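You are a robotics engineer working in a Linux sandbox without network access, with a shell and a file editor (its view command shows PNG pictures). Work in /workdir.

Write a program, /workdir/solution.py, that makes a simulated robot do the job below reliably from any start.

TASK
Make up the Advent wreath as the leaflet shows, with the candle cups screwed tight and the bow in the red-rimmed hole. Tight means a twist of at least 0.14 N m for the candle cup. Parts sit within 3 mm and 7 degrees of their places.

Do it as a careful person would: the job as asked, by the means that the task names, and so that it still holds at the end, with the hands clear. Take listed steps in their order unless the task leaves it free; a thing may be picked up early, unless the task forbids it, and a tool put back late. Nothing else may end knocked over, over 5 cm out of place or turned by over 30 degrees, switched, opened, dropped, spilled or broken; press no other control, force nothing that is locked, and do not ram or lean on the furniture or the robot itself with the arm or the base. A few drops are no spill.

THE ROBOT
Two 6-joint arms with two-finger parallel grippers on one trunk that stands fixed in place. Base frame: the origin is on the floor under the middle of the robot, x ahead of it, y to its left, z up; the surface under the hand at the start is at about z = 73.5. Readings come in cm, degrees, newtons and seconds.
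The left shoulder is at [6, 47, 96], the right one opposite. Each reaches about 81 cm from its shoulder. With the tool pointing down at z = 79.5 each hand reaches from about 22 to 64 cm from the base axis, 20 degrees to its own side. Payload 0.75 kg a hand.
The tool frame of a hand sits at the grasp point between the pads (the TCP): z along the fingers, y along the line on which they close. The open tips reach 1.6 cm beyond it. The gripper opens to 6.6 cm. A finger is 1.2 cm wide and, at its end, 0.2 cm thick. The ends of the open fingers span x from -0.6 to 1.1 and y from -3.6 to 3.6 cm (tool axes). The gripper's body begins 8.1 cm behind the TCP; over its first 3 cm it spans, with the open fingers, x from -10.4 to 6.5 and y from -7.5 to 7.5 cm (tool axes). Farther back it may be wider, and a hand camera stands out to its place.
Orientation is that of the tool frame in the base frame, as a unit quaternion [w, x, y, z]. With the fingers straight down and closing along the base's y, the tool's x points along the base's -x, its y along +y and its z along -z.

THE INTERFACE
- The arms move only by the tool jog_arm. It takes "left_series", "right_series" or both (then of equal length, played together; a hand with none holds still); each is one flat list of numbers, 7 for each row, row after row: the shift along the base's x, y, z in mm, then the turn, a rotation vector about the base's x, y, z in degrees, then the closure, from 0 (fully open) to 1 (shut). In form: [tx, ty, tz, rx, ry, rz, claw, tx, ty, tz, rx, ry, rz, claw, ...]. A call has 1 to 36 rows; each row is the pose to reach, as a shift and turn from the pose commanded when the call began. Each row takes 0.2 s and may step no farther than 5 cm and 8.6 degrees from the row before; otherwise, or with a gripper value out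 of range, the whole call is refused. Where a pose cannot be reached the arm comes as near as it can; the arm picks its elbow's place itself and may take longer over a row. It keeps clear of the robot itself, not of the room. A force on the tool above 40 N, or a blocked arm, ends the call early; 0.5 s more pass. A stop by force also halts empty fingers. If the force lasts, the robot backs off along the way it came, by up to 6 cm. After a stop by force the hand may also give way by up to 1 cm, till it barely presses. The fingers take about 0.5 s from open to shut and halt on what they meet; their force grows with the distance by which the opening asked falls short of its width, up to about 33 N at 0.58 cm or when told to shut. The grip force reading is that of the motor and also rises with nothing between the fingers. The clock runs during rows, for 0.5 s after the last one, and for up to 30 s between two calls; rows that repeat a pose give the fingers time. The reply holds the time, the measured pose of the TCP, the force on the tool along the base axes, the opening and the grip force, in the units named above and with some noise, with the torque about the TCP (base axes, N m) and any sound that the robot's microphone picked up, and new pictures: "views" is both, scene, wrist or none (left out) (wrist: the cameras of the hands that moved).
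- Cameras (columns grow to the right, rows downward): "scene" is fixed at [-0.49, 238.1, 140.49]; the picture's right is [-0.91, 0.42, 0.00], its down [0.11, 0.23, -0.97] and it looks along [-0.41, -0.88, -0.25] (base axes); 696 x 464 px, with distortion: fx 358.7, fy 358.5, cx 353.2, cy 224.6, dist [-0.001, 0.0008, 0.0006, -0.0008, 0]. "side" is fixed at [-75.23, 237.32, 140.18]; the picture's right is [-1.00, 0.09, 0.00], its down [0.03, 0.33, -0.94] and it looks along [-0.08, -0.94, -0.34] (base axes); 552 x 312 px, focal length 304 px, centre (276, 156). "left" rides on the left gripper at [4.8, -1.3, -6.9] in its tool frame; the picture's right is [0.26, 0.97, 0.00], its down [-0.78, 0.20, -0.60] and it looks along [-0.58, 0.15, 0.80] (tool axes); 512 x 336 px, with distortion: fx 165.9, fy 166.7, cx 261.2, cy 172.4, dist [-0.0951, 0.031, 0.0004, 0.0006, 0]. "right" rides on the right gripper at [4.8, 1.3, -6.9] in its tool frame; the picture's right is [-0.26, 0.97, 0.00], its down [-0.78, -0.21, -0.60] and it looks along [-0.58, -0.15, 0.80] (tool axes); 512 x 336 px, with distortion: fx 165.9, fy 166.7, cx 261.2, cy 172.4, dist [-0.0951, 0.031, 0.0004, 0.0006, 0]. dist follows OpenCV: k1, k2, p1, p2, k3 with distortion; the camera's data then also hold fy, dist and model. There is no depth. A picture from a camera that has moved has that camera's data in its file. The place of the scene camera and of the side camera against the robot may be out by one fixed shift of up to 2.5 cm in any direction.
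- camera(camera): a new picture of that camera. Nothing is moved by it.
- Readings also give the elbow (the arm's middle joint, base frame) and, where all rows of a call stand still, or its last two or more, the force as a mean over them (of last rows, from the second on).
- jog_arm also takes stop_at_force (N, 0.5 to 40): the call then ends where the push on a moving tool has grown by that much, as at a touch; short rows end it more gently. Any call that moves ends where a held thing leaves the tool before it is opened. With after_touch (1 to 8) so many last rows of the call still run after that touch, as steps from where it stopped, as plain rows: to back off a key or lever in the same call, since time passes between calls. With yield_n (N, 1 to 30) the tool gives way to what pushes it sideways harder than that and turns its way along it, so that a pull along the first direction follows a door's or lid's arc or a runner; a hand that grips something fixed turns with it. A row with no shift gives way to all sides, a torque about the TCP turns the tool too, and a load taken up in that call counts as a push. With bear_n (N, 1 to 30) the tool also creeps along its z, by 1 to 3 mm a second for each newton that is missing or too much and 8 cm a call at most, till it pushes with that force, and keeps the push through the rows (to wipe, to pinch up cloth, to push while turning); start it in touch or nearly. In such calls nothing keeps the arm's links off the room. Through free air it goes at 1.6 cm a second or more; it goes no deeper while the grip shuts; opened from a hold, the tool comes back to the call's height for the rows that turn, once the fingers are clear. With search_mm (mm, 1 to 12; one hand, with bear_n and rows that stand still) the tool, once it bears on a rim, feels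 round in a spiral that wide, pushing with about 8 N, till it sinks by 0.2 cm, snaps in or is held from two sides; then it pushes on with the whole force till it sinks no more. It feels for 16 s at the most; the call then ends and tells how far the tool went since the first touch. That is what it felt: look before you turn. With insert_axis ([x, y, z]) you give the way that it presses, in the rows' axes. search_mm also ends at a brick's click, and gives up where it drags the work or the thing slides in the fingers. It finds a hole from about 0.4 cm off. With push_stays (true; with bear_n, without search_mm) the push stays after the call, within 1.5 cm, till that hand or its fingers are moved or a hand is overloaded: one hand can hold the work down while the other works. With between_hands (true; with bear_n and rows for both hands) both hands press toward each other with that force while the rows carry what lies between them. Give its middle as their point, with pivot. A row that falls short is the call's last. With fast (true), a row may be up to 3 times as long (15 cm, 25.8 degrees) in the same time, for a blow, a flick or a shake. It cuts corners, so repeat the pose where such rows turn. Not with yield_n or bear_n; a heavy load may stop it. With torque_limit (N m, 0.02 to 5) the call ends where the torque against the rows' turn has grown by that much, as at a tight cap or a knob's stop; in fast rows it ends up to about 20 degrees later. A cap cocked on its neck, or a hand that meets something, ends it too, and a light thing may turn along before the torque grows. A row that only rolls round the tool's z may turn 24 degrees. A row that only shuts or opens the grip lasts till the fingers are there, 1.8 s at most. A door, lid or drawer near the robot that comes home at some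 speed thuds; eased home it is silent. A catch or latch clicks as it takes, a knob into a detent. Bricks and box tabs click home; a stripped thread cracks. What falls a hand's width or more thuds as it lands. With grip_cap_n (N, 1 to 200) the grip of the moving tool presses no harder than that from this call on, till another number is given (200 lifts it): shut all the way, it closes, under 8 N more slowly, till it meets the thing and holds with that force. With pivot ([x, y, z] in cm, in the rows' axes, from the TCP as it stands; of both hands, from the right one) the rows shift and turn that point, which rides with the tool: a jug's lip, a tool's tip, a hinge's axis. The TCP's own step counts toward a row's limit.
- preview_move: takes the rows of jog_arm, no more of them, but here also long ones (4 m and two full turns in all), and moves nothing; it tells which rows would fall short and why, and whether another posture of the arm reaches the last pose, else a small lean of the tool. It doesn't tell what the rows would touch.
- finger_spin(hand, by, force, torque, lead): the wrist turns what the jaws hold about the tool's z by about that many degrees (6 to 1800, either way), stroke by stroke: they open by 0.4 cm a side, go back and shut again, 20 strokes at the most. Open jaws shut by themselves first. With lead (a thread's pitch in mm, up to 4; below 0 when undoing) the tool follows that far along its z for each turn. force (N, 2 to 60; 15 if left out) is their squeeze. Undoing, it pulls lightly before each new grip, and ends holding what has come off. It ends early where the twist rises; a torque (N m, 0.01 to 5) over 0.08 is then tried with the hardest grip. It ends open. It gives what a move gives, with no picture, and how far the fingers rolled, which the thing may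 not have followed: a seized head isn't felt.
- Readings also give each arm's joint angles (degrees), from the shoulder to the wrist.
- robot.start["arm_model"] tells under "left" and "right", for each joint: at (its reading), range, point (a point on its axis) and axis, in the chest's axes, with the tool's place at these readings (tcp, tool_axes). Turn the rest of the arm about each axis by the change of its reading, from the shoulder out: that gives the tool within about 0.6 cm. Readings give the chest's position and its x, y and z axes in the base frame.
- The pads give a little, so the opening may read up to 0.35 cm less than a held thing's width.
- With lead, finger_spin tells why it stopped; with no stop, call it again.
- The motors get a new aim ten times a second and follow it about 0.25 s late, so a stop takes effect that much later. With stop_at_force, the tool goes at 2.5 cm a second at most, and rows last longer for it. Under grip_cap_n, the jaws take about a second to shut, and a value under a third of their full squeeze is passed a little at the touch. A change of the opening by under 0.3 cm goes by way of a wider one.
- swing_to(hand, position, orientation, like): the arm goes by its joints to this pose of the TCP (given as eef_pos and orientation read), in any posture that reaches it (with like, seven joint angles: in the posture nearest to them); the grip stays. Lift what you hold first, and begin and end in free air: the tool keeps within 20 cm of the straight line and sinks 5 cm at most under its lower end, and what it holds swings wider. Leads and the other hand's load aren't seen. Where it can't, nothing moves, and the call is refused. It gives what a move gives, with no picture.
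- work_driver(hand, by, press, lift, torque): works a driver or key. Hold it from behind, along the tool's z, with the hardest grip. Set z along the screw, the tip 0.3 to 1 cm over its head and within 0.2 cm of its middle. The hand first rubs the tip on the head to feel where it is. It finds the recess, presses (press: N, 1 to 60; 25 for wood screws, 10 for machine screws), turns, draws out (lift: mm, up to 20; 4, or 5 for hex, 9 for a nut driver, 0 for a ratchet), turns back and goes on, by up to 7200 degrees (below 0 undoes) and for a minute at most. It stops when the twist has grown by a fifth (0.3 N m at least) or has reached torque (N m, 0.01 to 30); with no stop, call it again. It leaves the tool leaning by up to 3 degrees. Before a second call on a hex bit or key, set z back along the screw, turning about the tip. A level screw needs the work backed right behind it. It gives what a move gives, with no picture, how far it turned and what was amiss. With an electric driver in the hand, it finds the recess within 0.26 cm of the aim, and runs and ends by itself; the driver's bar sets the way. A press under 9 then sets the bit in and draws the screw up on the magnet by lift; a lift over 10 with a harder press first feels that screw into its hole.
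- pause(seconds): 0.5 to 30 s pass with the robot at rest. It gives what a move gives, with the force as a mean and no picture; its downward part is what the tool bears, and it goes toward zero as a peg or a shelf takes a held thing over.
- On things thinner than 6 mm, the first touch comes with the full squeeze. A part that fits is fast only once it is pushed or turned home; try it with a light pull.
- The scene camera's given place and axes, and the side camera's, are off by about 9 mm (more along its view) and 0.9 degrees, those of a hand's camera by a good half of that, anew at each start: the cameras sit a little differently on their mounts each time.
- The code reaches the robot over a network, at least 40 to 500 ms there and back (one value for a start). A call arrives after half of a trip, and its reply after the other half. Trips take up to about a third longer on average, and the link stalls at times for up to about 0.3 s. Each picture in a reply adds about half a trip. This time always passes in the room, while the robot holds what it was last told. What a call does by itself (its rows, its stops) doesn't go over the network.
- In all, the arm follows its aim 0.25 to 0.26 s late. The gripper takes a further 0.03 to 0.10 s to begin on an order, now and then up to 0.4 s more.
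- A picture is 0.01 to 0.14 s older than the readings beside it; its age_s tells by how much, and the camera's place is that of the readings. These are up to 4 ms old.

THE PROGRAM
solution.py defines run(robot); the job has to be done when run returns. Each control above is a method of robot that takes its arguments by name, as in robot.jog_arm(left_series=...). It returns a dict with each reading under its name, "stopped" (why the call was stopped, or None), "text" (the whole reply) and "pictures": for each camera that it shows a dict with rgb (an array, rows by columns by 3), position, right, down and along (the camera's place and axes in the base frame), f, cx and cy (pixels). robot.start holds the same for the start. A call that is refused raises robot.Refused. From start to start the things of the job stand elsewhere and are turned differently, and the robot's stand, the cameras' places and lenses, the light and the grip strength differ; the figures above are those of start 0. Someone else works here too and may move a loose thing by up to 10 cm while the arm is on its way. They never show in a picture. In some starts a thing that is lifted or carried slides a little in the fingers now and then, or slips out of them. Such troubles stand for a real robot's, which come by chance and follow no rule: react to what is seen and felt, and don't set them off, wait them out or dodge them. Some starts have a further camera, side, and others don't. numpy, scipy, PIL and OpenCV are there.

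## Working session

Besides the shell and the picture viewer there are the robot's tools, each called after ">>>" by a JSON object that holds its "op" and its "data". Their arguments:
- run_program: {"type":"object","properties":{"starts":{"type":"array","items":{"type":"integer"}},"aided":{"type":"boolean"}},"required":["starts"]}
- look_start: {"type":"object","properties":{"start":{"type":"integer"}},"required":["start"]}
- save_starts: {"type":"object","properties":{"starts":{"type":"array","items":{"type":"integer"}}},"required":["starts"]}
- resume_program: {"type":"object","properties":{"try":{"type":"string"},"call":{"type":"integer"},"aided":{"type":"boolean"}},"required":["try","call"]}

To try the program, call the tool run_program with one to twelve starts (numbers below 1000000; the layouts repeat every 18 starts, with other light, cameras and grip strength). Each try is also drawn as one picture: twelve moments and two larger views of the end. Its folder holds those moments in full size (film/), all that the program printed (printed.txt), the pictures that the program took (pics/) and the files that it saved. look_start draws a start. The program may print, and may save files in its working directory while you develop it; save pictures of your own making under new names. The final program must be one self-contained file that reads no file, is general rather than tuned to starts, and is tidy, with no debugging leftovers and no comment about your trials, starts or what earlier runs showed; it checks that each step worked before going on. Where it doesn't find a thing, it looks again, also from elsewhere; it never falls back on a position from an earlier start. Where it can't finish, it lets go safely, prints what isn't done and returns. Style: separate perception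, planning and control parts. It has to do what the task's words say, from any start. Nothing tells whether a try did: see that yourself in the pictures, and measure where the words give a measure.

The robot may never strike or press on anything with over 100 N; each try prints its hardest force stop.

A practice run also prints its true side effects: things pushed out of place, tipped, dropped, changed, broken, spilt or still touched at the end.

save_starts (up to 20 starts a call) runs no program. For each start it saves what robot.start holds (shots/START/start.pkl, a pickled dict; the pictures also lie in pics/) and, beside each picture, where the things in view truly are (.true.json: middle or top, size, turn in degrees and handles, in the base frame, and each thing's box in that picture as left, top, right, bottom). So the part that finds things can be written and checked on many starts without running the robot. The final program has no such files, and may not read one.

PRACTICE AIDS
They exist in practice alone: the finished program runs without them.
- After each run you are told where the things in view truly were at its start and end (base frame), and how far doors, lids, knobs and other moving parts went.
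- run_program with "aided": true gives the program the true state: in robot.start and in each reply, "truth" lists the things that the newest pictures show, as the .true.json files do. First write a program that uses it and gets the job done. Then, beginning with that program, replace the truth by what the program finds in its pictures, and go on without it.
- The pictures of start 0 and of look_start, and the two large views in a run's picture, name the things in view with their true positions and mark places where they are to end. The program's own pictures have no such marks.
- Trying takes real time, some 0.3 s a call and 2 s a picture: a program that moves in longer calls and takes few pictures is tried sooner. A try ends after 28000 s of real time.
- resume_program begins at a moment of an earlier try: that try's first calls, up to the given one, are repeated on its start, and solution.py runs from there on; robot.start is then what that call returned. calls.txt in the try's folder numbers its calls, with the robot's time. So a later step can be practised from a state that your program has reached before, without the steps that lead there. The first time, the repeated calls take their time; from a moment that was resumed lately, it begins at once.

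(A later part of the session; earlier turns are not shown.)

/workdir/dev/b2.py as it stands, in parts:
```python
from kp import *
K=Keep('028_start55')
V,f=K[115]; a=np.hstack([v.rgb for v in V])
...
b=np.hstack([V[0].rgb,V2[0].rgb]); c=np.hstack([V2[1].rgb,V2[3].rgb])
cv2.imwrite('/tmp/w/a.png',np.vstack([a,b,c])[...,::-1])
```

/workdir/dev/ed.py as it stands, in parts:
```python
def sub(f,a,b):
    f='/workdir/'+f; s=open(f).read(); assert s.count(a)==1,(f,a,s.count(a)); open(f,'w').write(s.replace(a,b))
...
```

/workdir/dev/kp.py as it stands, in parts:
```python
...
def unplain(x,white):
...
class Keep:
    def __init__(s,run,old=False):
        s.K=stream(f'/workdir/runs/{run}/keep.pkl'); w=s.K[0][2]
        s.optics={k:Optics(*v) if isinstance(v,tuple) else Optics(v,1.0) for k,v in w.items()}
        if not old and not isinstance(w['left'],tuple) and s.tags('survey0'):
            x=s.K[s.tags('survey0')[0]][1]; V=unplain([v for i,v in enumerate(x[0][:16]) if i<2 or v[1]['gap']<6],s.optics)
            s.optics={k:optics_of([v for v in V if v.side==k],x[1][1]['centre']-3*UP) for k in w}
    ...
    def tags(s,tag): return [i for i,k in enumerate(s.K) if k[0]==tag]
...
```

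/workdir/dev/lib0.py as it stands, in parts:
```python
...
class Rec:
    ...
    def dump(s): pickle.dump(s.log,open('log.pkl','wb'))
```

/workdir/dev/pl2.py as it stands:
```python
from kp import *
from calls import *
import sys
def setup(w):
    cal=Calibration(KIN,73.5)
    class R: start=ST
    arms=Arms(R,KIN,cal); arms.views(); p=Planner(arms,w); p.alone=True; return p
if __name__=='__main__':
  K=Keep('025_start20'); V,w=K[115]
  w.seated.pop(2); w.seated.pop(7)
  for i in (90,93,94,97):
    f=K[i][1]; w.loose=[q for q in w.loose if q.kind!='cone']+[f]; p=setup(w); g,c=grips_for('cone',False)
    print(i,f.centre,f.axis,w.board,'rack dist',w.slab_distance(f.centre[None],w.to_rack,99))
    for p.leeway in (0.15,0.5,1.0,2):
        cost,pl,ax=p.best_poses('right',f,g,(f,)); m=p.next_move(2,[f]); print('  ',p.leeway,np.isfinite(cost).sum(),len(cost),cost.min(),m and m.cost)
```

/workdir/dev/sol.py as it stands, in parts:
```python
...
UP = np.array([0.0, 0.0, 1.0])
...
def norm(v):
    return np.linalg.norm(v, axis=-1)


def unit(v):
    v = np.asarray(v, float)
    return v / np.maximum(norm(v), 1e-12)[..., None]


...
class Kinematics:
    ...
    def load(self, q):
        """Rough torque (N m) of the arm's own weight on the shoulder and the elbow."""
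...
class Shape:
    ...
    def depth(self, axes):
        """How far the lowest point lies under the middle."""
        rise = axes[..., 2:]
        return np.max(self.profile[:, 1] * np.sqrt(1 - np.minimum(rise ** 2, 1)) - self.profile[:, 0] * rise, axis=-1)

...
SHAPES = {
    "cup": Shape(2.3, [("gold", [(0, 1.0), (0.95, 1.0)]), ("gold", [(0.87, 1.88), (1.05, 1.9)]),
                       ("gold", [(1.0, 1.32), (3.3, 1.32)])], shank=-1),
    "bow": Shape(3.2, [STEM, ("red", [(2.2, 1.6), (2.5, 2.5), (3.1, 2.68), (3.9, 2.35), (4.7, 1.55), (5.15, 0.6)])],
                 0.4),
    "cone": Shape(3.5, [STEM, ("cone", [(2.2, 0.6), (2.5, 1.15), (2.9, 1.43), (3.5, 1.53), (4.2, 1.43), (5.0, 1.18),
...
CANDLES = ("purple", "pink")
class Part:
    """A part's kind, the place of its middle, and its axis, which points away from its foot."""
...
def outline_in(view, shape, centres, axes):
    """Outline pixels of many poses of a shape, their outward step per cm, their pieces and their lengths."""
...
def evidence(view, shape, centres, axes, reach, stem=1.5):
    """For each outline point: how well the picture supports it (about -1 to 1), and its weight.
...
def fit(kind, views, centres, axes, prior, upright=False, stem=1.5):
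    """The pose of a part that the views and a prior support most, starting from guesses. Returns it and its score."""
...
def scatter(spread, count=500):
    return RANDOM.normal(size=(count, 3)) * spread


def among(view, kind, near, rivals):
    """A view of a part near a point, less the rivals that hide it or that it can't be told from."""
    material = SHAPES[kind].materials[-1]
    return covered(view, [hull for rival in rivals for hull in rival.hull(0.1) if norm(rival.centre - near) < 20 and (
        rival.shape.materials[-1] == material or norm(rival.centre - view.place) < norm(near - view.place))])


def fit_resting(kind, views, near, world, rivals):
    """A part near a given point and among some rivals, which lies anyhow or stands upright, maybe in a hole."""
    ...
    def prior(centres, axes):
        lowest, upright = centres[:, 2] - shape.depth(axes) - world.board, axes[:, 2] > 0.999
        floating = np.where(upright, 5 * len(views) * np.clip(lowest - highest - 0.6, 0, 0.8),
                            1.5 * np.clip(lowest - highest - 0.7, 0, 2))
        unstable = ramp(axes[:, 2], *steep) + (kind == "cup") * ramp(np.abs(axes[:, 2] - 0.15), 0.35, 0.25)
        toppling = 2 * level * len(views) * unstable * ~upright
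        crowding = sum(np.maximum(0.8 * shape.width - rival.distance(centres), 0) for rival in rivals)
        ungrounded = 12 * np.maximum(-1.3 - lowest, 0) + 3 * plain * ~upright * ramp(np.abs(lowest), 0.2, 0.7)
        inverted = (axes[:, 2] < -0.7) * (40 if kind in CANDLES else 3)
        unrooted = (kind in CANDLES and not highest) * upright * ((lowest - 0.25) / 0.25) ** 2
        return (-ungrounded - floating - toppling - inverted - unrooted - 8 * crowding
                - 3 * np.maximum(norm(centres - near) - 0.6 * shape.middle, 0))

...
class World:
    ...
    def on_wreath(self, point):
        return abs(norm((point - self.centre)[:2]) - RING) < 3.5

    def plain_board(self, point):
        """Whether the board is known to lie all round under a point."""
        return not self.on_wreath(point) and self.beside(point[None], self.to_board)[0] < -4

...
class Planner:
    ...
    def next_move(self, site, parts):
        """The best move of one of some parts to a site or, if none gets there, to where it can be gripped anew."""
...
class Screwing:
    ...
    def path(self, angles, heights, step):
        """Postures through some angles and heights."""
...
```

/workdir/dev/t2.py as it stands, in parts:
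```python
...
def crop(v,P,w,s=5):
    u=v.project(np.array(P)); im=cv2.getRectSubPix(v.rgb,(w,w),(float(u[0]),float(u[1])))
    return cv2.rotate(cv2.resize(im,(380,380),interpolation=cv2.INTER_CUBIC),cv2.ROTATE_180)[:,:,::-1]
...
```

```bash
cd /workdir/dev; cat ed.py; cat build.py; cat sol.py; cat ib2.py | head -50; cat pl3.py | head -50
```

```text
def sub(f,a,b):
    f='/workdir/'+f; s=open(f).read(); assert s.count(a)==1,(f,a,s.count(a)); open(f,'w').write(s.replace(a,b))
def block(f,start,end,new):
    f='/workdir/'+f; s=open(f).read(); a=s.index(start); b=s.index(end,a+1) if end else len(s); open(f,'w').write(s[:a]+new+s[b:])
P='src/40_perception.py'; W='src/45_world.py'; L='src/50_planning.py'; C='src/60_control.py'; T='src/70_task.py'; S='src/20_shapes.py'
import sys,glob,re
src=''.join(open(f).read() for f in sorted(glob.glob('/workdir/src/*.py')))
open('/workdir/dev/sol.py','w').write(src+'\ndef trace(*a,**k): pass\n')
if sys.argv[1:]:
    out=src+'\n'+''.join(open('/workdir/dev/'+f).read() for f in sys.argv[1:])
else:
    out=''.join(l for l in src.splitlines(True) if not l.rstrip().endswith('# dev'))
open('/workdir/solution.py','w').write(out)
"""Makes up the Advent wreath with two arms, guided by the cameras on their hands.

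Perception calibrates the arms against the wreath's marks and finds the parts by their outlines. Planning chooses
grips, viewpoints and routes. Control moves the arms, lands parts in their places and screws the cups tight.
The job takes the leaflet's steps in order, checks each, and begins it afresh after any trouble.
Lengths are in cm and angles in degrees throughout.
"""

import collections
import copy
import functools
import itertools

import cv2
import numpy as np
from scipy import ndimage
from scipy.sparse.csgraph import dijkstra
from scipy.spatial.distance import cdist
from scipy.spatial.transform import Rotation

# ======================================================================
# Geometry
# ======================================================================

SIDES = ("left", "right")
UP = np.array([0.0, 0.0, 1.0])
RAD = np.pi / 180


def other(side):
    return "right" if side == "left" else "left"


def norm(v):
    return np.linalg.norm(v, axis=-1)


def unit(v):
    v = np.asarray(v, float)
    return v / np.maximum(norm(v), 1e-12)[..., None]


def turn(vector):
    """Rotation matrix of a rotation vector."""
    return cv2.Rodrigues(np.asarray(vector, float) * RAD)[0]


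def turn_vector(matrix):
    return Rotation.from_matrix(matrix).as_rotvec() / RAD


def angle_between(a, b):
    return np.arccos(np.clip(np.sum(unit(a) * unit(b), axis=-1), -1, 1)) / RAD


def heading(azimuth):
    angle = np.asarray(azimuth, float) * RAD
    return np.stack([np.cos(angle), np.sin(angle), np.zeros_like(angle)], axis=-1)


def azimuth_of(v):
    return np.arctan2(v[..., 1], v[..., 0]) / RAD


def wrap(angle):
    return (angle + 180) % 360 - 180


def skew(v):
    return np.array([[0, -v[2], v[1]], [v[2], 0, -v[0]], [-v[1], v[0], 0]])


def about(axis, angle):
    """Rotation matrices about the x, y or z axis (0, 1, 2) for any number of angles."""
    angle = np.asarray(angle, float) * RAD
    i, j = (axis + 1) % 3, (axis + 2) % 3
    matrix = np.zeros(angle.shape + (3, 3))
    matrix[..., axis, axis] = 1
    matrix[..., i, i] = matrix[..., j, j] = np.cos(angle)
    matrix[..., j, i] = np.sin(angle)
    matrix[..., i, j] = -matrix[..., j, i]
    return matrix


def about_y(angle):
    return about(1, angle)


def about_z(angle):
    return about(2, angle)


def tool_axes(azimuth, lean=0.0):
    """Fingers down, leaning towards the azimuth; the camera sits behind them and looks that way."""
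    return about_z(azimuth) @ about_y(180 - lean)


def frame(axis, beside=None):
    """Axes with z along a given axis and y as near to a second direction as can be."""
    if beside is None:
        beside = np.where(np.abs(axis[..., 2:]) < 0.9, np.cross(UP, axis), [0.0, 1.0, 0.0])
    x = unit(np.cross(beside, axis))
    return np.stack([x, np.cross(axis, x), axis + 0 * x], axis=-1)


def basis(axis):
    """Two unit vectors square to an axis and to each other."""
    return frame(axis).T[:2]


def apply(matrices, vectors):
    return np.einsum("...ij,...j->...i", matrices, vectors)


def signed_distance(solid):
    """From the edge of a solid on a grid, in cells; below zero inside it."""
    if not solid.any() or solid.all():
        return np.float32(np.where(solid, -200, 200))
    return np.float32(ndimage.distance_transform_edt(~solid) - ndimage.distance_transform_edt(solid))


def corner_distance(a, b):
    """From a solid between two square faces, given the distances from each."""
    return np.hypot(np.maximum(a, 0), np.maximum(b, 0)) + np.minimum(np.maximum(a, b), 0)


class Kinematics:
    """One arm: base yaw, shoulder, elbow and a spherical wrist."""

    MOVING = [0, 1, 3, 4, 5, 6]
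    UPPER = np.array([5.955, 0.0, 30.0])
    FORE = 30.0
    HAND = 19.975

    def __init__(self, start, side):
        model = start["arm_model"][side]
        self.shoulder = np.round(np.add(start["chest position"], model["point"][1]), 1)
        self.sense = np.sign(model["axis"][0][2])
        self.limits = np.array(model["range"], float)[self.MOVING]

    def chain(self, q):
        """Tool place and axes, and a point and the axis of each joint, for any number of postures."""
        base = about_z(self.sense * q[..., 0])
        upper = base @ about_y(q[..., 1])
        fore = upper @ about_y(q[..., 2])
        rolled = fore @ about_z(self.sense * q[..., 3])
        axes = rolled @ about_y(q[..., 4]) @ about_z(self.sense * q[..., 5])
        elbow = self.shoulder + upper @ self.UPPER
        wrist = elbow + fore[..., 2] * self.FORE
        shoulder = np.broadcast_to(self.shoulder, elbow.shape)
        points = np.stack([shoulder, shoulder, elbow, wrist, wrist, wrist], axis=-2)
        spins = np.stack([self.sense * base[..., 2], base[..., 1], base[..., 1], self.sense * fore[..., 2],
                          rolled[..., 1], self.sense * axes[..., 2]], axis=-2)
        return wrist + axes[..., 2] * self.HAND, axes, points, spins

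    def forward(self, q):
        return self.chain(q)[:2]

    def solutions(self, places, axes):
        """Elbow-up joint angles for many poses, with the wrist bent either way; NaN out of reach."""
        reach = places - axes[..., 2] * self.HAND - self.shoulder
        out, span, upper = np.hypot(reach[..., 0], reach[..., 1]), norm(reach), norm(self.UPPER)
        cosine = (span ** 2 - upper ** 2 - self.FORE ** 2) / (2 * upper * self.FORE)
        bend = np.arccos(np.where(np.abs(cosine) <= 1, cosine, np.nan))
        crook = np.arctan2(self.UPPER[0], self.UPPER[2])
        lead = np.arctan2(self.FORE * np.sin(bend), upper + self.FORE * cosine)
        yaw = azimuth_of(reach)
        shoulder = (np.arctan2(out, reach[..., 2]) - lead - crook) / RAD
        elbow = (bend + crook) / RAD
        m = np.swapaxes(about_z(yaw) @ about_y(shoulder + elbow), -1, -2) @ axes
        pitch = np.arccos(np.clip(m[..., 2, 2], -1, 1)) / RAD
        roll = self.sense * np.arctan2(m[..., 1, 2], m[..., 0, 2]) / RAD
        spin = self.sense * np.arctan2(m[..., 2, 1], -m[..., 2, 0]) / RAD
        return np.array([np.stack([self.sense * yaw, shoulder, elbow, wrap(roll + half), sign * pitch,
                                   wrap(spin + half)], axis=-1) for half, sign in ((0, 1), (180, -1))])

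    def inverse(self, place, axes, near=None):
        """The joint angles nearest to given ones, else those with the least forearm roll; None out of reach."""
        both = self.solutions(np.asarray(place, float), axes)
        if np.isnan(both).any():
            return None
        if near is None:
            return both[np.argmin(np.abs(both[:, 3]) + 1e3 * ~self.allows(both))]
        steps = wrap(both - near)
        return near + steps[np.argmin(norm(steps))]

    def allows(self, q, margin=4.0):
        return np.all((q > self.limits[:, 0] + margin) & (q < self.limits[:, 1] - margin), axis=-1)

    def load(self, q):
        """Rough torque (N m) of the arm's own weight on the shoulder and the elbow."""
        _, axes, points, spins = self.chain(q)
        elbow, wrist = points[2], points[3]
        weights = np.array([8.0, 7.2, 6.6])
        centres = np.array([0.3 * self.shoulder + 0.7 * elbow, 0.38 * elbow + 0.62 * wrist,
                            wrist + 9 * axes[:, 2]])
        outward = np.cross(spins[1], UP)
        return np.array([weights @ ((centres - self.shoulder) @ outward),
                         weights[1:] @ ((centres[1:] - elbow) @ outward)]) / 100


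class View:
    """A hand camera's picture together with the joint readings it was taken at."""

    def __init__(self, picture, side, joints, gap):
        self.rgb, self.side, self.joints, self.gap = picture["rgb"], side, joints, gap
        self.focal = np.array([picture["f"], picture.get("fy", picture["f"])])
        self.centre = np.array([picture["cx"], picture["cy"]])
        self.dist = np.array(picture.get("dist", np.zeros(5)), float)
        self.height, self.width = self.rgb.shape[:2]
        self.place = np.array(picture["position"], float)
        self.axes = Rotation.from_matrix(
            np.array([picture["right"], picture["down"], picture["along"]]).T).as_matrix()
        self.tool = None

    def project(self, points):
        """Pixels of points; those behind the camera land far outside the picture."""
        local = (np.asarray(points, float) - self.place) @ self.axes
        flat = local[..., :2] / np.maximum(local[..., 2:], 1e-3)
        x, y = flat[..., 0], flat[..., 1]
        k1, k2, p1, p2, k3 = self.dist
        r2 = np.minimum(x * x + y * y, 4.0)
        scale = 1 + r2 * (k1 + r2 * (k2 + r2 * k3))
        bent = np.stack([x * scale + 2 * p1 * x * y + p2 * (r2 + 2 * x * x),
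                         y * scale + 2 * p2 * x * y + p1 * (r2 + 2 * y * y)], axis=-1)
        return bent * self.focal + self.centre

    def flatten(self, pixels):
        """Undistorted coordinates on the plane one unit ahead of the camera."""
        matrix = np.array([[self.focal[0], 0, self.centre[0]], [0, self.focal[1], self.centre[1]], [0, 0, 1]])
        pixels = np.asarray(pixels, float)
        flat = cv2.undistortPointsIter(pixels.reshape(-1, 1, 2), matrix, self.dist, None, None, (3, 30, 1e-6))
        return flat.reshape(pixels.shape)

    def rays(self, pixels):
        flat = self.flatten(pixels)
        return unit(np.concatenate([flat, np.ones_like(flat[..., :1])], axis=-1)) @ self.axes.T

    def on_level(self, pixels, z):
        rays = self.rays(pixels)
        return self.place + rays * ((z - self.place[2]) / np.minimum(rays[..., 2:], -1e-3))

    def inside(self, pixels, margin=0):
        x, y = pixels[..., 0], pixels[..., 1]
        return (x >= margin) & (x <= self.width - 1 - margin) & (y >= margin) & (y <= self.height - 1 - margin)


# ======================================================================
# Models of the parts and of the hand
# ======================================================================

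MATERIALS = ("red", "gold", "cone", "wood", "wax", "purple", "pink", "rack", "grey", "green", "bare")


def dome(middle, radius, angles):
    return [(middle + radius * np.sin(angle * RAD), radius * np.cos(angle * RAD)) for angle in angles]


class Shape:
    """A solid of revolution: convex pieces of (height, radius), stacked from the end that goes into the wreath."""

    SLANTS = 60

    def __init__(self, middle, pieces, spacing=0.3, shank=2.3):
        self.middle, self.spacing, self.shank = middle, spacing, shank
        self.materials = [MATERIALS.index(material) for material, _ in pieces]
        self.profiles = [np.array(profile, float) - [middle, 0] for _, profile in pieces]
        self.profile = np.vstack(self.profiles)
        self.width = self.profile[:, 1].max()
        self.top = self.profile[:, 0].max()
        # The two ends of a long shape are seen from different slants.
        self.stations = (0.5 - middle, self.top - 1) if self.top > 5 else (0,)

    def radius(self, height):
        """Radius at heights counted from the middle."""
        return np.max([np.interp(height, *profile.T, left=0, right=0) for profile in self.profiles], axis=0)

    def depth(self, axes):
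        """How far the lowest point lies under the middle."""
        rise = axes[..., 2:]
        return np.max(self.profile[:, 1] * np.sqrt(1 - np.minimum(rise ** 2, 1)) - self.profile[:, 0] * rise, axis=-1)

    def silhouette(self, slant):
        """Visible outline seen from a slant to the axis: rows of point, normal, piece and length."""
        plane = np.array([[-np.cos(slant), 0, np.sin(slant)], [0, 1, 0]])
        ways = heading(np.arange(1.5, 360, 3))[:, :2]
        normals = ways @ plane
        outward = unit(normals[:, :2])
        reaches = [np.c_[normals[:, 2], norm(normals[:, :2])] @ profile.T for profile in self.profiles]
        rows = []
        for piece, (profile, reach) in enumerate(zip(self.profiles, reaches)):
            height, radius = profile[reach.argmax(axis=1)].T
            corners = np.c_[outward * radius[:, None], height]
            corners = np.vstack([corners, corners[:1]])
            run = np.r_[0, np.cumsum(norm(np.diff(corners @ plane.T, axis=0)) + 1e-9)]
            count = int(run[-1] / (self.spacing * (0.6 if radius.max() < 0.6 else 1))) + 1
            stations = (np.arange(count) + 0.5) * run[-1] / count
            points, ahead, behind = (np.transpose([np.interp(stations + lead, run, column, period=run[-1])
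                                                   for column in corners.T]) for lead in (0, 0.08, -0.08))
            normal = unit((ahead - behind) @ plane.T)[:, ::-1] * [1, -1] @ plane
            seen = np.ones(count, bool)
            for neighbour, (its_profile, its_reach) in enumerate(zip(self.profiles, reaches)):
                if neighbour != piece:
                    covers = (points @ normals.T < its_reach.max(axis=1) + 0.04).all(axis=1)
                    hides = (neighbour > piece) == (slant < np.pi / 2) or abs(slant - np.pi / 2) < 0.2
                    joins = norm(points[:, :2]) < np.interp(points[:, 2], *its_profile.T, left=0, right=0)
                    seen &= ~(covers & (hides or self.materials[neighbour] == self.materials[piece]) | joins)
            rows.append(np.c_[points, normal, np.full(count, piece), np.full(count, run[-1] / count)][seen])
        return np.vstack(rows)

    def outlines(self):
        """Silhouettes for all slants, padded with rows of no length."""
        found = [self.silhouette((step + 0.5) * np.pi / self.SLANTS) for step in range(self.SLANTS)]
        table = np.zeros((self.SLANTS, max(map(len, found)), 8), np.float32)
        for step, rows in enumerate(found):
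            table[step, :len(rows)] = rows
        return table

    def field(self):
        """Distance from the surface over height and radius, in cells of half a millimetre."""
        return 0.05 * signed_distance(np.arange(0, 12, 0.05) < self.radius(np.arange(-12, 12, 0.05))[:, None])


STEM = ("wood", [(0, 0.05), (0.22, 0.285), (2.4, 0.285)])
CAP = ("gold", [(2.2, 0.48), (2.9, 0.48)])
BALL = dome(4.22, 1.6, range(-90, 91, 6))
< truncated lines 342-2313 >
... and found.kind in PICKS:
            arms.held[side] = found.within(*tool)
        held = arms.held[side]
        for lift in (0.0, 0.4, 0.8, 1.5):
            (cost,), (place,), (axes,) = self.planner.best_poses(side, rest.moved(lift * UP, np.eye(3)), [held])
            if np.isfinite(cost):
                break
        else:
            raise Trouble("no way to put the %s down" % held.kind)
        self.attempted = place, axes
        self.reach(side, place + 4 * UP, axes)
        self.slide(side, place + 0.9 * UP - arms.pose(side)[0], 0.3, learn=0)
        arms.lower(side, np.zeros(3), 2.2 + lift, 0.3)
        self.hand_over(side, Part(held.kind, np.r_[held.moved(*arms.pose(side)).centre[:2], rest.centre[2]], rest.axis))
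        self.let_go(side)

    # ---- Fitting parts to the wreath

    def sightings(self, side, site, part):
        """Both hands' views, lined up on a site, and how far the site lies from where it was thought to be."""
        views = self.seen(self.arms.look(SIDES))
        own, far = views[side], views[other(side)]
        masked = without((own, far), [part], 0.12)
        self.track(masked)
        target = self.world.topmost(site)
        shifts, fits = zip(*(offset_of(target, view, 0.5) for view in masked))
        trace("    site", shifts[0], shifts[1], np.round(fits, 2), self.world.centre, self.world.yaw, keep=([own, far], target, part, shifts, self.arms.pose(side)))  # dev
        if min(fits) < 0.2:
            return None, None
        sight, far_sight = (unit(target.centre - view.place) for view in (own, far))
        across = np.vstack([basis(far_sight), UP])
        offset = shifts[0] + sight * np.linalg.lstsq(
            across @ sight[:, None], across @ (shifts[1] - shifts[0]) - [0, 0, shifts[1][2]], rcond=None)[0]
        far.place = far.place + basis(far_sight).T @ basis(far_sight) @ (offset - shifts[1])
        return [own, far], offset

    def measure(self, side, site, likely, spread):
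        """Measure the held part, from a likely pose in the hand, against its site. Returns the site's offset, as this
        hand's readings have it, or None if the site isn't seen."""
        arms = self.arms
        expected = likely.moved(*arms.pose(side))
        views, offset = self.sightings(side, site, expected)
        if views is None:
            return None
        rivals = self.world.parts()
        views = [among(view, expected.kind, expected.centre, rivals) for view in views]
        found = fit_held(expected, views, views[0].tool, spread)
        if found.quality < 0.4:
            found = max(found, fit_held(expected, views, views[0].tool, 1.5), key=lambda part: part.quality)
        trace("    held", "foot", found.foot - expected.foot, "tilt", round(found.tilt, 1), "q", round(found.quality, 2), "offset", offset, keep=(views, found))  # dev
        if found.quality < 0.2:
            raise Trouble("the %s sits askew in the fingers" % found.kind)
        arms.held[side] = found.within(*views[0].tool)
        return offset

    def mouth(self, site, kind):
        return self.world.seat(site, kind).foot + HANDLING[kind].depth * UP

    def hover(self, side, site, offset, like=None):
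        """Bring the held part upright over its site. Returns the plumb that lowers it from there."""
        held = self.arms.held[side]
        for self.planner.leeway in (0.15, 0.5):
            self.planner.alone = like is None
            (cost,), (place,), (axes,) = self.planner.seating(side, site, [held], like)
            self.planner.alone = False
            if np.isfinite(cost):
                self.attempted = place, axes
                foot = self.mouth(site, held.kind) + offset + lookout(held.kind, axes) + 0.6 * UP
                self.reach(side, foot - axes @ held.foot, axes)
                return Plumb(self.arms, side, axes)
        raise Trouble("the %s can't be put in as it is held" % held.kind)

    def watch(self, side, site):
        """Post the other hand where it sees the site and the held part's foot from a second side."""
        arms = self.arms
        target = self.mouth(site, arms.held[side].kind) + 0.5 * UP
        place, axes = arms.pose(side)
        own = azimuth_of(place + axes @ CAMERA - target)

        def dislike(sights):
            return ((angle_between(sights, UP) - 58) / 11) ** 2 + 4 * np.cos((azimuth_of(sights) - own) * RAD) ** 2

        arms.claw[other(side)] = 0.9
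        self.travel(other(side), self.planner.vantage(other(side), target, 14, dislike))

    def insert(self, side, site):
        """Put the held part into its site. Returns the mouth that it went into."""
        arms, grip, kind = self.arms, self.arms.held[side], self.arms.held[side].kind
        plumb, offset = self.hover(side, site, 0), 0
        self.watch(side, site)
        asides = itertools.cycle((0, 0.06, 0.11, -0.08, 0, 0.18, -0.16))
        spread, tolerance, unseen = 0.8, 3.0, 0
        for _ in range(16):
            plumb.rehearse(self.mouth(site, kind) + offset + lookout(kind, plumb.axes), 0.6)
            measured = self.measure(side, site, grip if kind == "cup" else arms.held[side], spread)
            if measured is None:
                unseen += 1
                if unseen > 2:
                    raise Trouble("the site is not to be seen")
                if unseen == 2:
                    self.slide(side, STAND_OFF * UP)
                    self.park(other(side))
                    self.find_wreath()
                    self.park(other(side))
                    plumb, offset = self.hover(side, site, 0), 0
                self.watch(side, site)
                continue
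            offset, spread = measured, 0.4
            if angle_between(plumb.axes @ arms.held[side].axis, UP) > tolerance:
                plumb, tolerance = self.hover(side, site, offset, plumb.axes), tolerance + 0.7
                continue
            mouth, tolerance = self.mouth(site, kind) + offset, 3.5
            if plumb.enter(mouth + next(asides) * frame(UP, plumb.axes[:, 1])[:, 0]):
                return mouth
        raise Trouble("the %s won't go in" % kind)

    def screw(self, side, cup, pivot):
        """Screw the gripped cup tight; the pads belong on a pivot on its axis."""
        axes = self.arms.pose(side)[1]
        self.park(other(side))
        span = self.planner.sweep(side, cup, pivot, axes)
        if span[1] - span[0] < 30:
            raise Trouble("no room to turn the cup")
        screwing = Screwing(self.arms, side, pivot, span, self.turned)
        trace("    span", screwing.ends, "lean", angle_between(axes[:, 2], -UP), screwing.miss(), self.arms.joints(side))  # dev
        try:
            self.spinning = not screwing.tighten()
        finally:
            self.turned = screwing.turned
        if self.spinning:
            raise Trouble("the cup won't get tight")

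    def confirm(self, site, part):
        """Look whether a part that was let go sits in its place."""
        world = self.world
        sides = [side for side in SIDES if norm(self.arms.pose(side)[0] - part.centre) < 22]
        views = list(self.seen(self.arms.look(sides)).values())
        self.track(without(views, [part]))
        found = fit_seated(world.seat(site, part.kind), views, world.parts(part))
        trace("  confirm", found.centre - world.seat(site, part.kind).centre, round(found.quality, 2), true_of(part.kind, part.centre), true_of("ring", part.centre), keep=(views, found))  # dev
        return found.quality > 0.3 and world.sits(found, site)

    # ---- The steps

    def advance(self, site, kind):
        """Make one move towards filling a site. Returns the part if it is in its place then."""
        arms, world = self.arms, self.world
        part = self.choose(site, kind)
        rides = self.spinning and part.centre[2] > world.seat(site, kind).centre[2] + 0.35
        threaded = self.turned > 360 and world.on_wreath(part.centre) and part.tilt < 10
        in_place = (world.sits(part, site) or threaded) and not rides
        if in_place and kind != "cup":
            return part
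        move = self.plan(self.planner.regrip, part) if in_place else self.plan(self.planner.next_move, site, [part])
        self.grasp(move)
        side, level, self.spinning = move.side, part.foot[2], False
        if not in_place:
            self.slide(side, 5 * UP, 0.25)
            if move.goal is not None:
                return self.put_down(side, move.goal)
            self.turned = 0.0
            level = self.insert(side, site)[2] - 0.5
        foot = arms.point(side, arms.held[side].foot)
        part = self.hand_over(side, world.seat(site, kind))
        if kind == "cup":
            self.screw(side, part, np.r_[foot[:2], level + (CUP_PAD - move.grip.foot) @ move.grip.axis])
        self.let_go(side)
        if self.confirm(site, part):
            return part
        self.find_wreath()
        part.centre = world.seat(site, kind).centre
        return None

    def back_away(self, side):
        """Free a hand from whatever it ran into."""
        arms = self.arms
        arms.resync(side)
        if arms.slipped(side):
            arms.held[side], self.lost = None, arms.pose(side)[0]
        if arms.held[side] is None and arms.claw[side] == 1:
            arms.set_gap(side, min(arms.gap(side) + 1.2, OPEN), hold=2)
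        if arms.pose(side)[0][2] < self.world.board + 20:
            arms.slide(side, self.planner.escape(side), 0.3)

    def abandon(self, side):
        """Take a part that finds no proper rest as far down as there is room for, to let it go there."""
        shift = -self.planner.room_below(side) * UP
        self.arms.held[side], self.lost = None, self.arms.pose(side)[0] + shift
        self.arms.slide(side, shift, 0.3)

    def recover(self):
        """After trouble: get both hands clear, put down what they hold, and look for what was lost."""
        if self.attempted is not None:
            self.planner.shunned.append(self.attempted)
        self.attempted = None
        for side in SIDES:
            if self.arms.held[side] is not None and self.troubles_in_a_row > 3:
                self.abandon(side)
            self.back_away(side)
        for side in SIDES:
            if self.arms.held[side] is not None:
                self.park(other(side))
                self.planner.leeway = 0.5
                self.put_down(side, self.planner.somewhere(side))
        if self.lost is not None:
            centre, self.lost = self.lost, None
            self.search(centre)
        self.troubles_in_a_row = 0

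    def fill(self, site, kind):
        """Go on trying till a site holds its part."""
        self.planner.shunned, self.spinning, self.turned = [], False, 0.0
        for _ in range(16):
            try:
                if self.troubles_in_a_row:
                    self.recover()
                trace("STEP", site, kind)  # dev
                part = self.advance(site, kind)
            except self.troubles as trouble:
                trace("  TROUBLE", repr(trouble))  # dev
                print("Trying the %s again: %s" % (kind, trouble))
                self.troubles_in_a_row += 1
                continue
            if part is not None:
                self.world.loose.remove(part)
                self.world.seated.setdefault(site, []).append(kind)
                return

    def undone(self):
        return [(site, kind) for site, kind in STEPS if kind not in self.world.seated.get(site, ())]

    def fill_all(self):
        for site, kind in self.undone():
            if kind not in CANDLES or self.world.seated.get(site):
                self.fill(site, kind)

    def look_over(self):
        """Look at the whole wreath; a part that isn't plainly in its place counts as loose again."""
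        world = self.world
        views = self.scan([], world.centre, 16)
        self.track(views)
        for site in [site for site, kinds in world.seated.items() if kinds and kinds[-1] != "cup"]:
            kind = world.seated[site].pop()
            seat = world.seat(site, kind)
            found = fit_seated(seat, best_views(views, seat.centre) or views, world.parts())
            trace("  over", site, kind, found.centre - seat.centre, round(found.quality, 2))  # dev
            if found.quality > 0.2 and norm(found.centre - seat.centre) < 0.8:
                world.seated[site].append(kind)
            else:
                world.loose.append(seat)
        trace("looked over", self.undone(), keep=(views, copy.deepcopy(world)))  # dev

    def withdraw(self):
        """End with both hands empty and clear."""
        for _ in range(6):
            try:
                if self.troubles_in_a_row:
                    self.lost = None
                    self.recover()
                for side in SIDES:
                    self.park(side)
                return
            except self.troubles:
                self.troubles_in_a_row += 1

    def make_up(self):
        try:
            self.survey(self.calibrate())
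            self.fill_all()
            self.look_over()
            self.fill_all()
        except self.troubles as trouble:
            print("Stopped:", trouble)
            self.troubles_in_a_row += 1
        if self.world is None:
            print("Not done: the whole wreath")
            return
        self.withdraw()
        left = ["%s at %d degrees" % (kind, BEARINGS[site]) for site, kind in self.undone()]
        print("Not done: " + ", ".join(left) if left else "The wreath is made up.")


def run(robot):
    Job(robot).make_up()

def trace(*a,**k): pass
import pickle,numpy as np
np.set_printoptions(precision=2,suppress=True,linewidth=200)
R=sum((pickle.load(open('/tmp/w/ib%d.pkl'%k,'rb')) for k in (0,1)),[])
med={run:np.median([r[5][:2] for r in R if r[0]==run],0) for run in {r[0] for r in R}}
for kinds in (['cup'],['bow'],['cone'],['gold','red'],['purple','pink']):
    r=[x for x in R if x[2] in kinds]
    for k,name in((4,'old'),(5,'new')):
        e=np.array([x[k]-np.r_[med[x[0]],0] for x in r]); print(kinds[0],name,len(r),'plain',sum(x[3] for x in r),'mean',e.mean(0),'sd',e.std(0),'tilt',np.std([x[k+2] for x in r]).round(1),'q',np.mean([x[k+4] for x in r]).round(2))
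for x in R:
    e=x[5]-np.r_[med[x[0]],0]
    if np.linalg.norm(e)>0.6 or abs(x[7])>10: print(x[0],x[1],x[2],x[3],x[4]-np.r_[med[x[0]],0],e,round(x[6]),round(x[7]),round(x[8],2),round(x[9],2))
from pl2 import *
K=Keep('025_start20'); V,w=K[1]; w.centre[2]=77.45; w.board=74.45
p=setup(w); q=np.array([40.04,62.94,35.5,3.73,84.78,53.55]); place,axes=KIN['right'].forward(q); cup=w.seat(8,'cup'); w.loose.append(cup)
pivot=place+axes@CUP_PAD; print(pivot,cup.centre,axes[:,2],w.leaflet)
spins=np.arange(-180,181,15); t=about_z(spins)@axes; Q=p.joints('right',pivot-t@CUP_PAD,t)
for s,x in zip(spins,Q): print(s,x.round(),p.posture('right',x).round(1), None if np.isnan(x).any() else p.clearance('right',x[None],SWING_GAP,None,(cup,)).round(1))
print(p.sweep('right',cup,pivot,axes))
```

```bash
cd /workdir/dev; export OMP_NUM_THREADS=1; cat > b3.py <<'E'
from kp import *
import glob,os,pickle
out=[]
for d in sorted(glob.glob('/workdir/runs/02[5678]_*')):
    run=os.path.basename(d)
    if not os.path.exists(d+'/keep.pkl'): continue
    try: K=Keep(run)
    except Exception as e: print(run,e); continue
    s=K.tags('survey')
    if not s: continue
    w=None
    for i in K.tags('inspect'):
        if K.K[i][1][1][1][0]!='bow': continue
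        if w is None: w=unplain(K.K[s[0]][1][1],K.optics)
        V,f,p,r=K[i]
        out.append((run,i,V,f,p,r,w))
print(len(out)); pickle.dump(out,open('/tmp/w/bows.pkl','wb'))
T=[]
for run,i,V,f,p,r,w in out:
    if run=='028_start55':
        t=np.vstack([crop(v,f.centre,4.5,110,[f]) for v in V[:2]]); cv2.putText(t,'%d'%i,(2,12),0,0.45,(255,255,255),1); T.append(t)
T+=[T[0]*0]*(-len(T)%10)
cv2.imwrite('/tmp/w/a.png',np.vstack([np.hstack(T[i:i+10]) for i in range(0,len(T),10)]))
E
python3 b3.py; ls -la /tmp/w/bows.pkl
```

```text
71
-rw-r--r-- 1 agent agent 546466255 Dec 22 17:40 /tmp/w/bows.pkl
```

View /tmp/w/a.png

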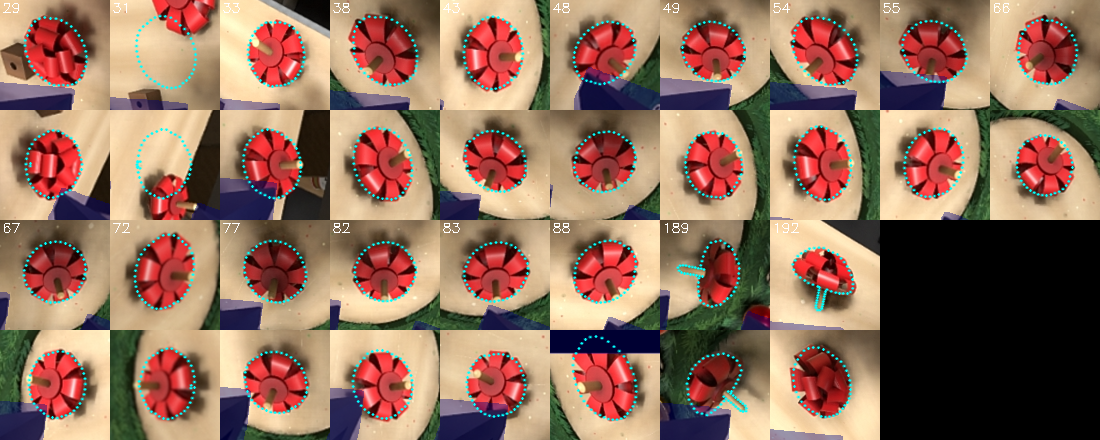

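```bash
cd /workdir/dev; export OMP_NUM_THREADS=1; cat > b4.py <<'E'
from kp import *
import pickle
B=pickle.load(open('/tmp/w/bows.pkl','rb'))
shape=SHAPES['bow']
none=lambda c,a:0*c[:,0]
for run,i,V,f,p,r,w in B:
    if run!='028_start55' and f.tilt>20: continue
    V=[among(v,'bow',f.centre,r) for v in V]
    up,su=fit('bow',V,f.centre+scatter(0.5),UP,none,upright=True,stem=0)
    up2,su2=fit('bow',V,f.centre+scatter(0.5),UP,none,upright=True,stem=1.5)
    dn,sd=fit('bow',V,f.centre+scatter(0.5),unit(-UP+scatter(0.1)),lambda c,a:-30*(1+a[:,2]),stem=1.5)
    low=lambda p:p.centre[2]-shape.depth(p.axis)-w.board
    # stem evidence only
    ev=[evidence(v,shape,dn.centre[None],dn.axis[None],0.06,1.5) for v in V]; pc=[outline_in(v,shape,dn.centre[None],dn.axis[None])[2] for v in V]
    st=sum((s*wt)[c==0].sum() for (s,wt),c in zip(ev,pc)); ln=sum(wt[c==0].sum() for (s,wt),c in zip(ev,pc))
    print(run,i,len(V),'was %d'%f.tilt,'up %.1f %.1f low %.2f'%(su,su2,low(up)),'| down %.1f tilt %d low %.2f q %.2f stem %.1f/%.1f'%(sd,dn.tilt,low(dn),dn.quality,st,ln),w.plain_board(f.centre))
E
python3 b4.py
```

```text
025_start18 38 2 was 0 up 22.8 22.8 low -0.02 | down 18.1 tilt 177 low 0.98 q 0.55 stem -5.6/9.5 True
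025_start19 48 2 was 0 up 21.0 21.0 low 0.17 | down 15.4 tilt 175 low 1.20 q 0.53 stem -5.3/10.2 True
025_start24 84 2 was 0 up 22.7 22.7 low -0.10 | down 18.8 tilt 174 low 0.89 q 0.54 stem -4.9/9.3 True
025_start25 65 2 was 0 up 21.6 21.6 low 0.01 | down 17.5 tilt 178 low 1.03 q 0.51 stem -4.5/9.8 True
025_start26 47 2 was 0 up 24.4 24.4 low -0.01 | down 20.4 tilt 175 low 0.97 q 0.59 stem -4.3/9.8 True
025_start28 59 2 was 0 up 19.2 19.2 low 0.10 | down 14.2 tilt 178 low 1.14 q 0.49 stem -5.3/10.0 True
025_start30 72 2 was 0 up 20.2 20.2 low -0.11 | down 16.2 tilt 174 low 0.86 q 0.51 stem -5.0/9.5 True
026_start32 31 2 was 0 up 22.8 22.8 low 0.15 | down 19.3 tilt 175 low 1.16 q 0.56 stem -4.5/9.8 True
026_start33 27 2 was 0 up 21.8 21.7 low -0.23 | down 17.2 tilt 176 low 0.85 q 0.51 stem -5.0/10.0 True
026_start35 33 2 was 0 up 22.0 22.0 low -0.10 | down 17.7 tilt 176 low 0.90 q 0.54 stem -4.7/9.8 False
026_start36 34 2 was 0 up 21.0 21.0 low 0.01 | down 16.3 tilt 179 low 1.08 q 0.52 stem -4.8/9.6 True
026_start43 29 2 was 0 up 21.7 21.7 low 0.08 | down 17.6 tilt 178 low 1.11 q 0.52 stem -4.3/9.6 True
026_start46 39 2 was 0 up 21.4 21.4 low 0.15 | down 17.7 tilt 178 low 1.21 q 0.55 stem -4.7/10.0 True
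027_start37 25 2 was 0 up 24.0 23.9 low 0.15 | down 18.4 tilt 175 low 1.18 q 0.54 stem -5.6/10.0 True
027_start42 25 2 was 0 up 21.2 21.2 low -0.01 | down 17.7 tilt 177 low 1.03 q 0.52 stem -4.5/9.0 True
027_start44 26 2 was 0 up 22.9 22.9 low -0.13 | down 17.6 tilt 177 low 0.87 q 0.52 stem -5.6/9.8 True
027_start48 25 2 was 0 up 20.3 20.3 low -0.18 | down 16.0 tilt 178 low 0.88 q 0.53 stem -4.5/9.8 True
027_start50 25 2 was 0 up 21.0 21.0 low 0.12 | down 17.8 tilt 178 low 1.13 q 0.54 stem -4.4/9.3 True
027_start51 27 2 was 0 up 19.4 19.4 low -0.16 | down 14.9 tilt 176 low 0.84 q 0.51 stem -5.1/10.0 True
027_start53 29 2 was 0 up 21.4 21.4 low -0.12 | down 17.1 tilt 175 low 0.87 q 0.53 stem -4.1/9.5 False
028_start54 37 2 was 0 up 20.1 20.1 low 0.12 | down 15.6 tilt 174 low 1.05 q 0.50 stem -4.9/9.5 True
028_start55 29 2 was 0 up 21.9 21.8 low 0.12 | down 17.4 tilt 177 low 1.17 q 0.48 stem -5.4/10.6 True
028_start55 31 2 was 0 up -4.6 -4.1 low 0.14 | down 0.9 tilt 158 low 1.53 q 0.19 stem -0.2/5.6 True
028_start55 33 2 was 0 up 19.6 19.6 low -0.78 | down 21.4 tilt 178 low 0.30 q 0.65 stem 1.2/10.0 True
028_start55 38 2 was 0 up 15.0 15.0 low -1.07 | down 18.3 tilt 176 low -0.06 q 0.62 stem 1.1/9.6 True
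028_start55 43 2 was 0 up 19.2 19.2 low -1.12 | down 20.5 tilt 178 low -0.08 q 0.62 stem 0.4/9.7 True
028_start55 48 2 was 2 up 15.7 15.6 low -1.10 | down 18.8 tilt 176 low -0.10 q 0.58 stem -0.2/9.8 True
028_start55 49 2 was 0 up 20.0 20.0 low -1.18 | down 19.8 tilt 179 low -0.13 q 0.67 stem 0.3/9.5 True
028_start55 54 2 was 0 up 18.2 18.2 low -1.08 | down 22.2 tilt 177 low -0.05 q 0.65 stem 0.8/10.4 True
028_start55 55 2 was 0 up 13.9 13.9 low -1.01 | down 14.2 tilt 175 low -0.12 q 0.56 stem -0.2/8.7 True
028_start55 66 2 was 0 up 16.0 16.3 low -1.21 | down 15.7 tilt 178 low -0.21 q 0.54 stem -0.2/9.2 True
028_start55 67 2 was 0 up 20.5 20.5 low -1.17 | down 23.4 tilt 178 low -0.11 q 0.70 stem 0.7/9.5 True
028_start55 72 2 was 0 up 18.9 18.8 low -1.17 | down 21.2 tilt 178 low -0.08 q 0.61 stem 0.6/10.6 True
028_start55 77 2 was 0 up 20.6 20.6 low -1.05 | down 24.2 tilt 179 low -0.02 q 0.71 stem 2.3/9.3 True
028_start55 82 3 was 0 up 20.8 20.8 low -1.07 | down 26.3 tilt 178 low -0.07 q 0.59 stem 1.1/15.1 True
028_start55 83 2 was 0 up 15.8 15.9 low -1.22 | down 17.4 tilt 178 low -0.16 q 0.58 stem 0.4/9.2 True
028_start55 88 2 was 0 up 16.2 16.2 low -1.13 | down 16.6 tilt 178 low -0.09 q 0.56 stem 0.4/9.8 True
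028_start55 189 2 was 89 up 2.7 2.8 low 0.12 | down -0.0 tilt 170 low 1.13 q 0.09 stem -1.9/7.6 False
028_start55 192 3 was 52 up 9.4 8.7 low -0.98 | down 7.9 tilt 178 low 0.11 q 0.26 stem -1.8/14.9 True
028_start61 29 2 was 0 up 21.3 21.3 low 0.09 | down 17.4 tilt 179 low 1.13 q 0.52 stem -4.5/9.8 True
028_start62 25 2 was 0 up 24.2 24.2 low -0.02 | down 19.7 tilt 175 low 0.96 q 0.58 stem -5.2/9.5 True
028_start64 27 2 was 17 up 14.3 14.3 low -0.00 | down 11.5 tilt 166 low 1.00 q 0.37 stem -4.9/10.6 True
```

```bash
cd /workdir/dev; export OMP_NUM_THREADS=1; python3 - <<'E'
from ed import *
sub(P,'''        inverted = (axes[:, 2] < -0.7) * (40 if kind in CANDLES else 3)
        unrooted = (kind in CANDLES and not highest) * upright * ((lowest - 0.25) / 0.25) ** 2
''','''        inverted = (axes[:, 2] < -0.7) * (40 if kind in CANDLES else 0 if kind == "bow" else 3)
        unrooted = upright * ((kind in CANDLES and not highest) * ((lowest - 0.25) / 0.25) ** 2
                              + (kind == "bow") * (np.minimum(lowest, 0) / 0.35) ** 2)
''')
E
python3 build.py tr.py; cat > b5.py <<'E'
from kp import *
import pickle
B=pickle.load(open('/tmp/w/bows.pkl','rb'))
for run,i,V,f,p,r,w in B:
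    g=fit_resting('bow',V,p.centre,w,r)
    if run=='028_start55' or abs(g.tilt-f.tilt)>8 or norm(g.centre-f.centre)>0.25: print(run,i,'was %d q %.2f'%(f.tilt,f.quality),'now %d q %.2f'%(g.tilt,g.quality),g.centre-f.centre)
E
time python3 b5.py
```

```text
025_start27 42 was 75 q 0.45 now 32 q 0.33 [-0.23 -0.21  0.75]
028_start55 29 was 0 q 0.84 now 0 q 0.83 [ 0. -0. -0.]
028_start55 31 was 0 q -0.47 now 178 q 0.76 [-4.19  1.53 -1.33]
028_start55 33 was 0 q 0.75 now 178 q 0.63 [ 0.01  0.01 -0.2 ]
028_start55 38 was 0 q 0.66 now 176 q 0.62 [-0.01 -0.   -0.19]
028_start55 43 was 0 q 0.74 now 178 q 0.61 [-0.01  0.05 -0.2 ]
028_start55 48 was 2 q 0.75 now 176 q 0.59 [-0.05  0.03 -0.15]
028_start55 49 was 0 q 0.80 now 179 q 0.67 [ 0.01 -0.   -0.19]
028_start55 54 was 0 q 0.73 now 177 q 0.65 [-0.    0.03 -0.2 ]
028_start55 55 was 0 q 0.66 now 175 q 0.55 [ 0.02 -0.03 -0.33]
028_start55 66 was 0 q 0.64 now 179 q 0.55 [-0.03 -0.02 -0.17]
028_start55 67 was 0 q 0.78 now 178 q 0.70 [ 0.02  0.03 -0.19]
028_start55 72 was 0 q 0.72 now 178 q 0.61 [ 0.   -0.04 -0.15]
028_start55 77 was 0 q 0.75 now 178 q 0.71 [-0.03  0.02 -0.2 ]
028_start55 82 was 0 q 0.68 now 178 q 0.59 [-0.02  0.02 -0.24]
028_start55 83 was 0 q 0.71 now 178 q 0.57 [-0.08  0.03 -0.17]
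028_start55 88 was 0 q 0.67 now 178 q 0.56 [ 0.01  0.01 -0.2 ]
028_start55 189 was 89 q 0.73 now 89 q 0.73 [0. 0. 0.]
028_start55 192 was 52 q 0.65 now 52 q 0.65 [-0.02  0.   -0.02]
real	0m28.929s
user	0m27.450s
sys	0m1.118s
```

```bash
cd /workdir/dev; export OMP_NUM_THREADS=1; cat pl2.py | head -30; cat > b6.py <<'E'
from kp import *
import pickle
B=pickle.load(open('/tmp/w/bows.pkl','rb'))
for run,i,V,f,p,r,w in B:
    if (run,i)==('025_start27',42):
        G=[fit_resting('bow',V,p.centre,w,r) for _ in range(8)]
        print([(round(g.tilt),round(g.quality,2)) for g in G],p.centre-f.centre,p.tilt,w.on_wreath(p.centre),f.centre)
        cv2.imwrite('/tmp/w/a.png',np.hstack([crop(v,f.centre,5,250,[f]) for v in V]))
E
python3 b6.py
```

```text
from kp import *
from calls import *
import sys
def setup(w):
    cal=Calibration(KIN,73.5)
    class R: start=ST
    arms=Arms(R,KIN,cal); arms.views(); p=Planner(arms,w); p.alone=True; return p
if __name__=='__main__':
  K=Keep('025_start20'); V,w=K[115]
  w.seated.pop(2); w.seated.pop(7)
  for i in (90,93,94,97):
    f=K[i][1]; w.loose=[q for q in w.loose if q.kind!='cone']+[f]; p=setup(w); g,c=grips_for('cone',False)
    print(i,f.centre,f.axis,w.board,'rack dist',w.slab_distance(f.centre[None],w.to_rack,99))
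    for p.leeway in (0.15,0.5,1.0,2):
        cost,pl,ax=p.best_poses('right',f,g,(f,)); m=p.next_move(2,[f]); print('  ',p.leeway,np.isfinite(cost).sum(),len(cost),cost.min(),m and m.cost)
[(50, np.float64(0.31)), (32, np.float64(0.33)), (45, np.float64(0.32)), (59, np.float64(0.3)), (33, np.float64(0.34)), (43, np.float64(0.33)), (33, np.float64(0.34)), (50, np.float64(0.3))] [-0.21 -0.39  0.55] 47.1956944724183 False [ 37.26 -27.75  76.67]
```

View /tmp/w/a.png

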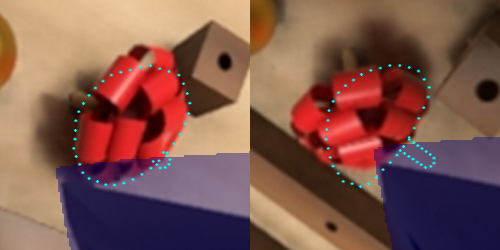

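```bash
cd /workdir/dev; export OMP_NUM_THREADS=1; cat > b7.py <<'E'
from pl2 import *
import time
K=Keep('028_start55'); V,w=K[K.tags('survey')[0]]
for s in (8,5,12,1): w.seated[s]=['cup']
w.loose=[q for q in w.loose if q.kind not in('bow','cup')]
base=list(w.loose)
for kind,site,h in (('bow',0,1.95),('cup',1,1.0)):
  if kind=='cup': w.seated.pop(1)
  for xy in ((24.9,-12.7),(41.5,5),(30,-30),(45,-48),(28,38),(60,-25)):
    f=Part(kind,[*xy,w.board+h],-UP); w.loose=[q for q in base if norm(q.centre-f.centre)>6]+[f]; p=setup(w); t=time.time()
    for p.leeway in (0.15,0.4,0.7,1.2):
        m=p.next_move(site,[f])
        if m: break
    print(kind,xy,p.leeway,m and (m.side,round(m.cost,1),m.grip.axis,m.goal and (m.goal.centre,round(m.goal.tilt))),round(time.time()-t,1))
E
python3 b7.py
```

```text
bow (24.9, -12.7) 1.2 None 4.7
bow (41.5, 5) 1.2 None 3.8
bow (30, -30) 1.2 None 4.3
bow (45, -48) 1.2 None 4.2
bow (28, 38) 1.2 None 4.0
bow (60, -25) 1.2 None 3.7
cup (24.9, -12.7) 1.2 None 1.4
cup (41.5, 5) 1.2 None 1.4
cup (30, -30) 1.2 None 1.4
cup (45, -48) 1.2 None 1.5
cup (28, 38) 1.2 None 1.4
cup (60, -25) 1.2 None 1.5
```

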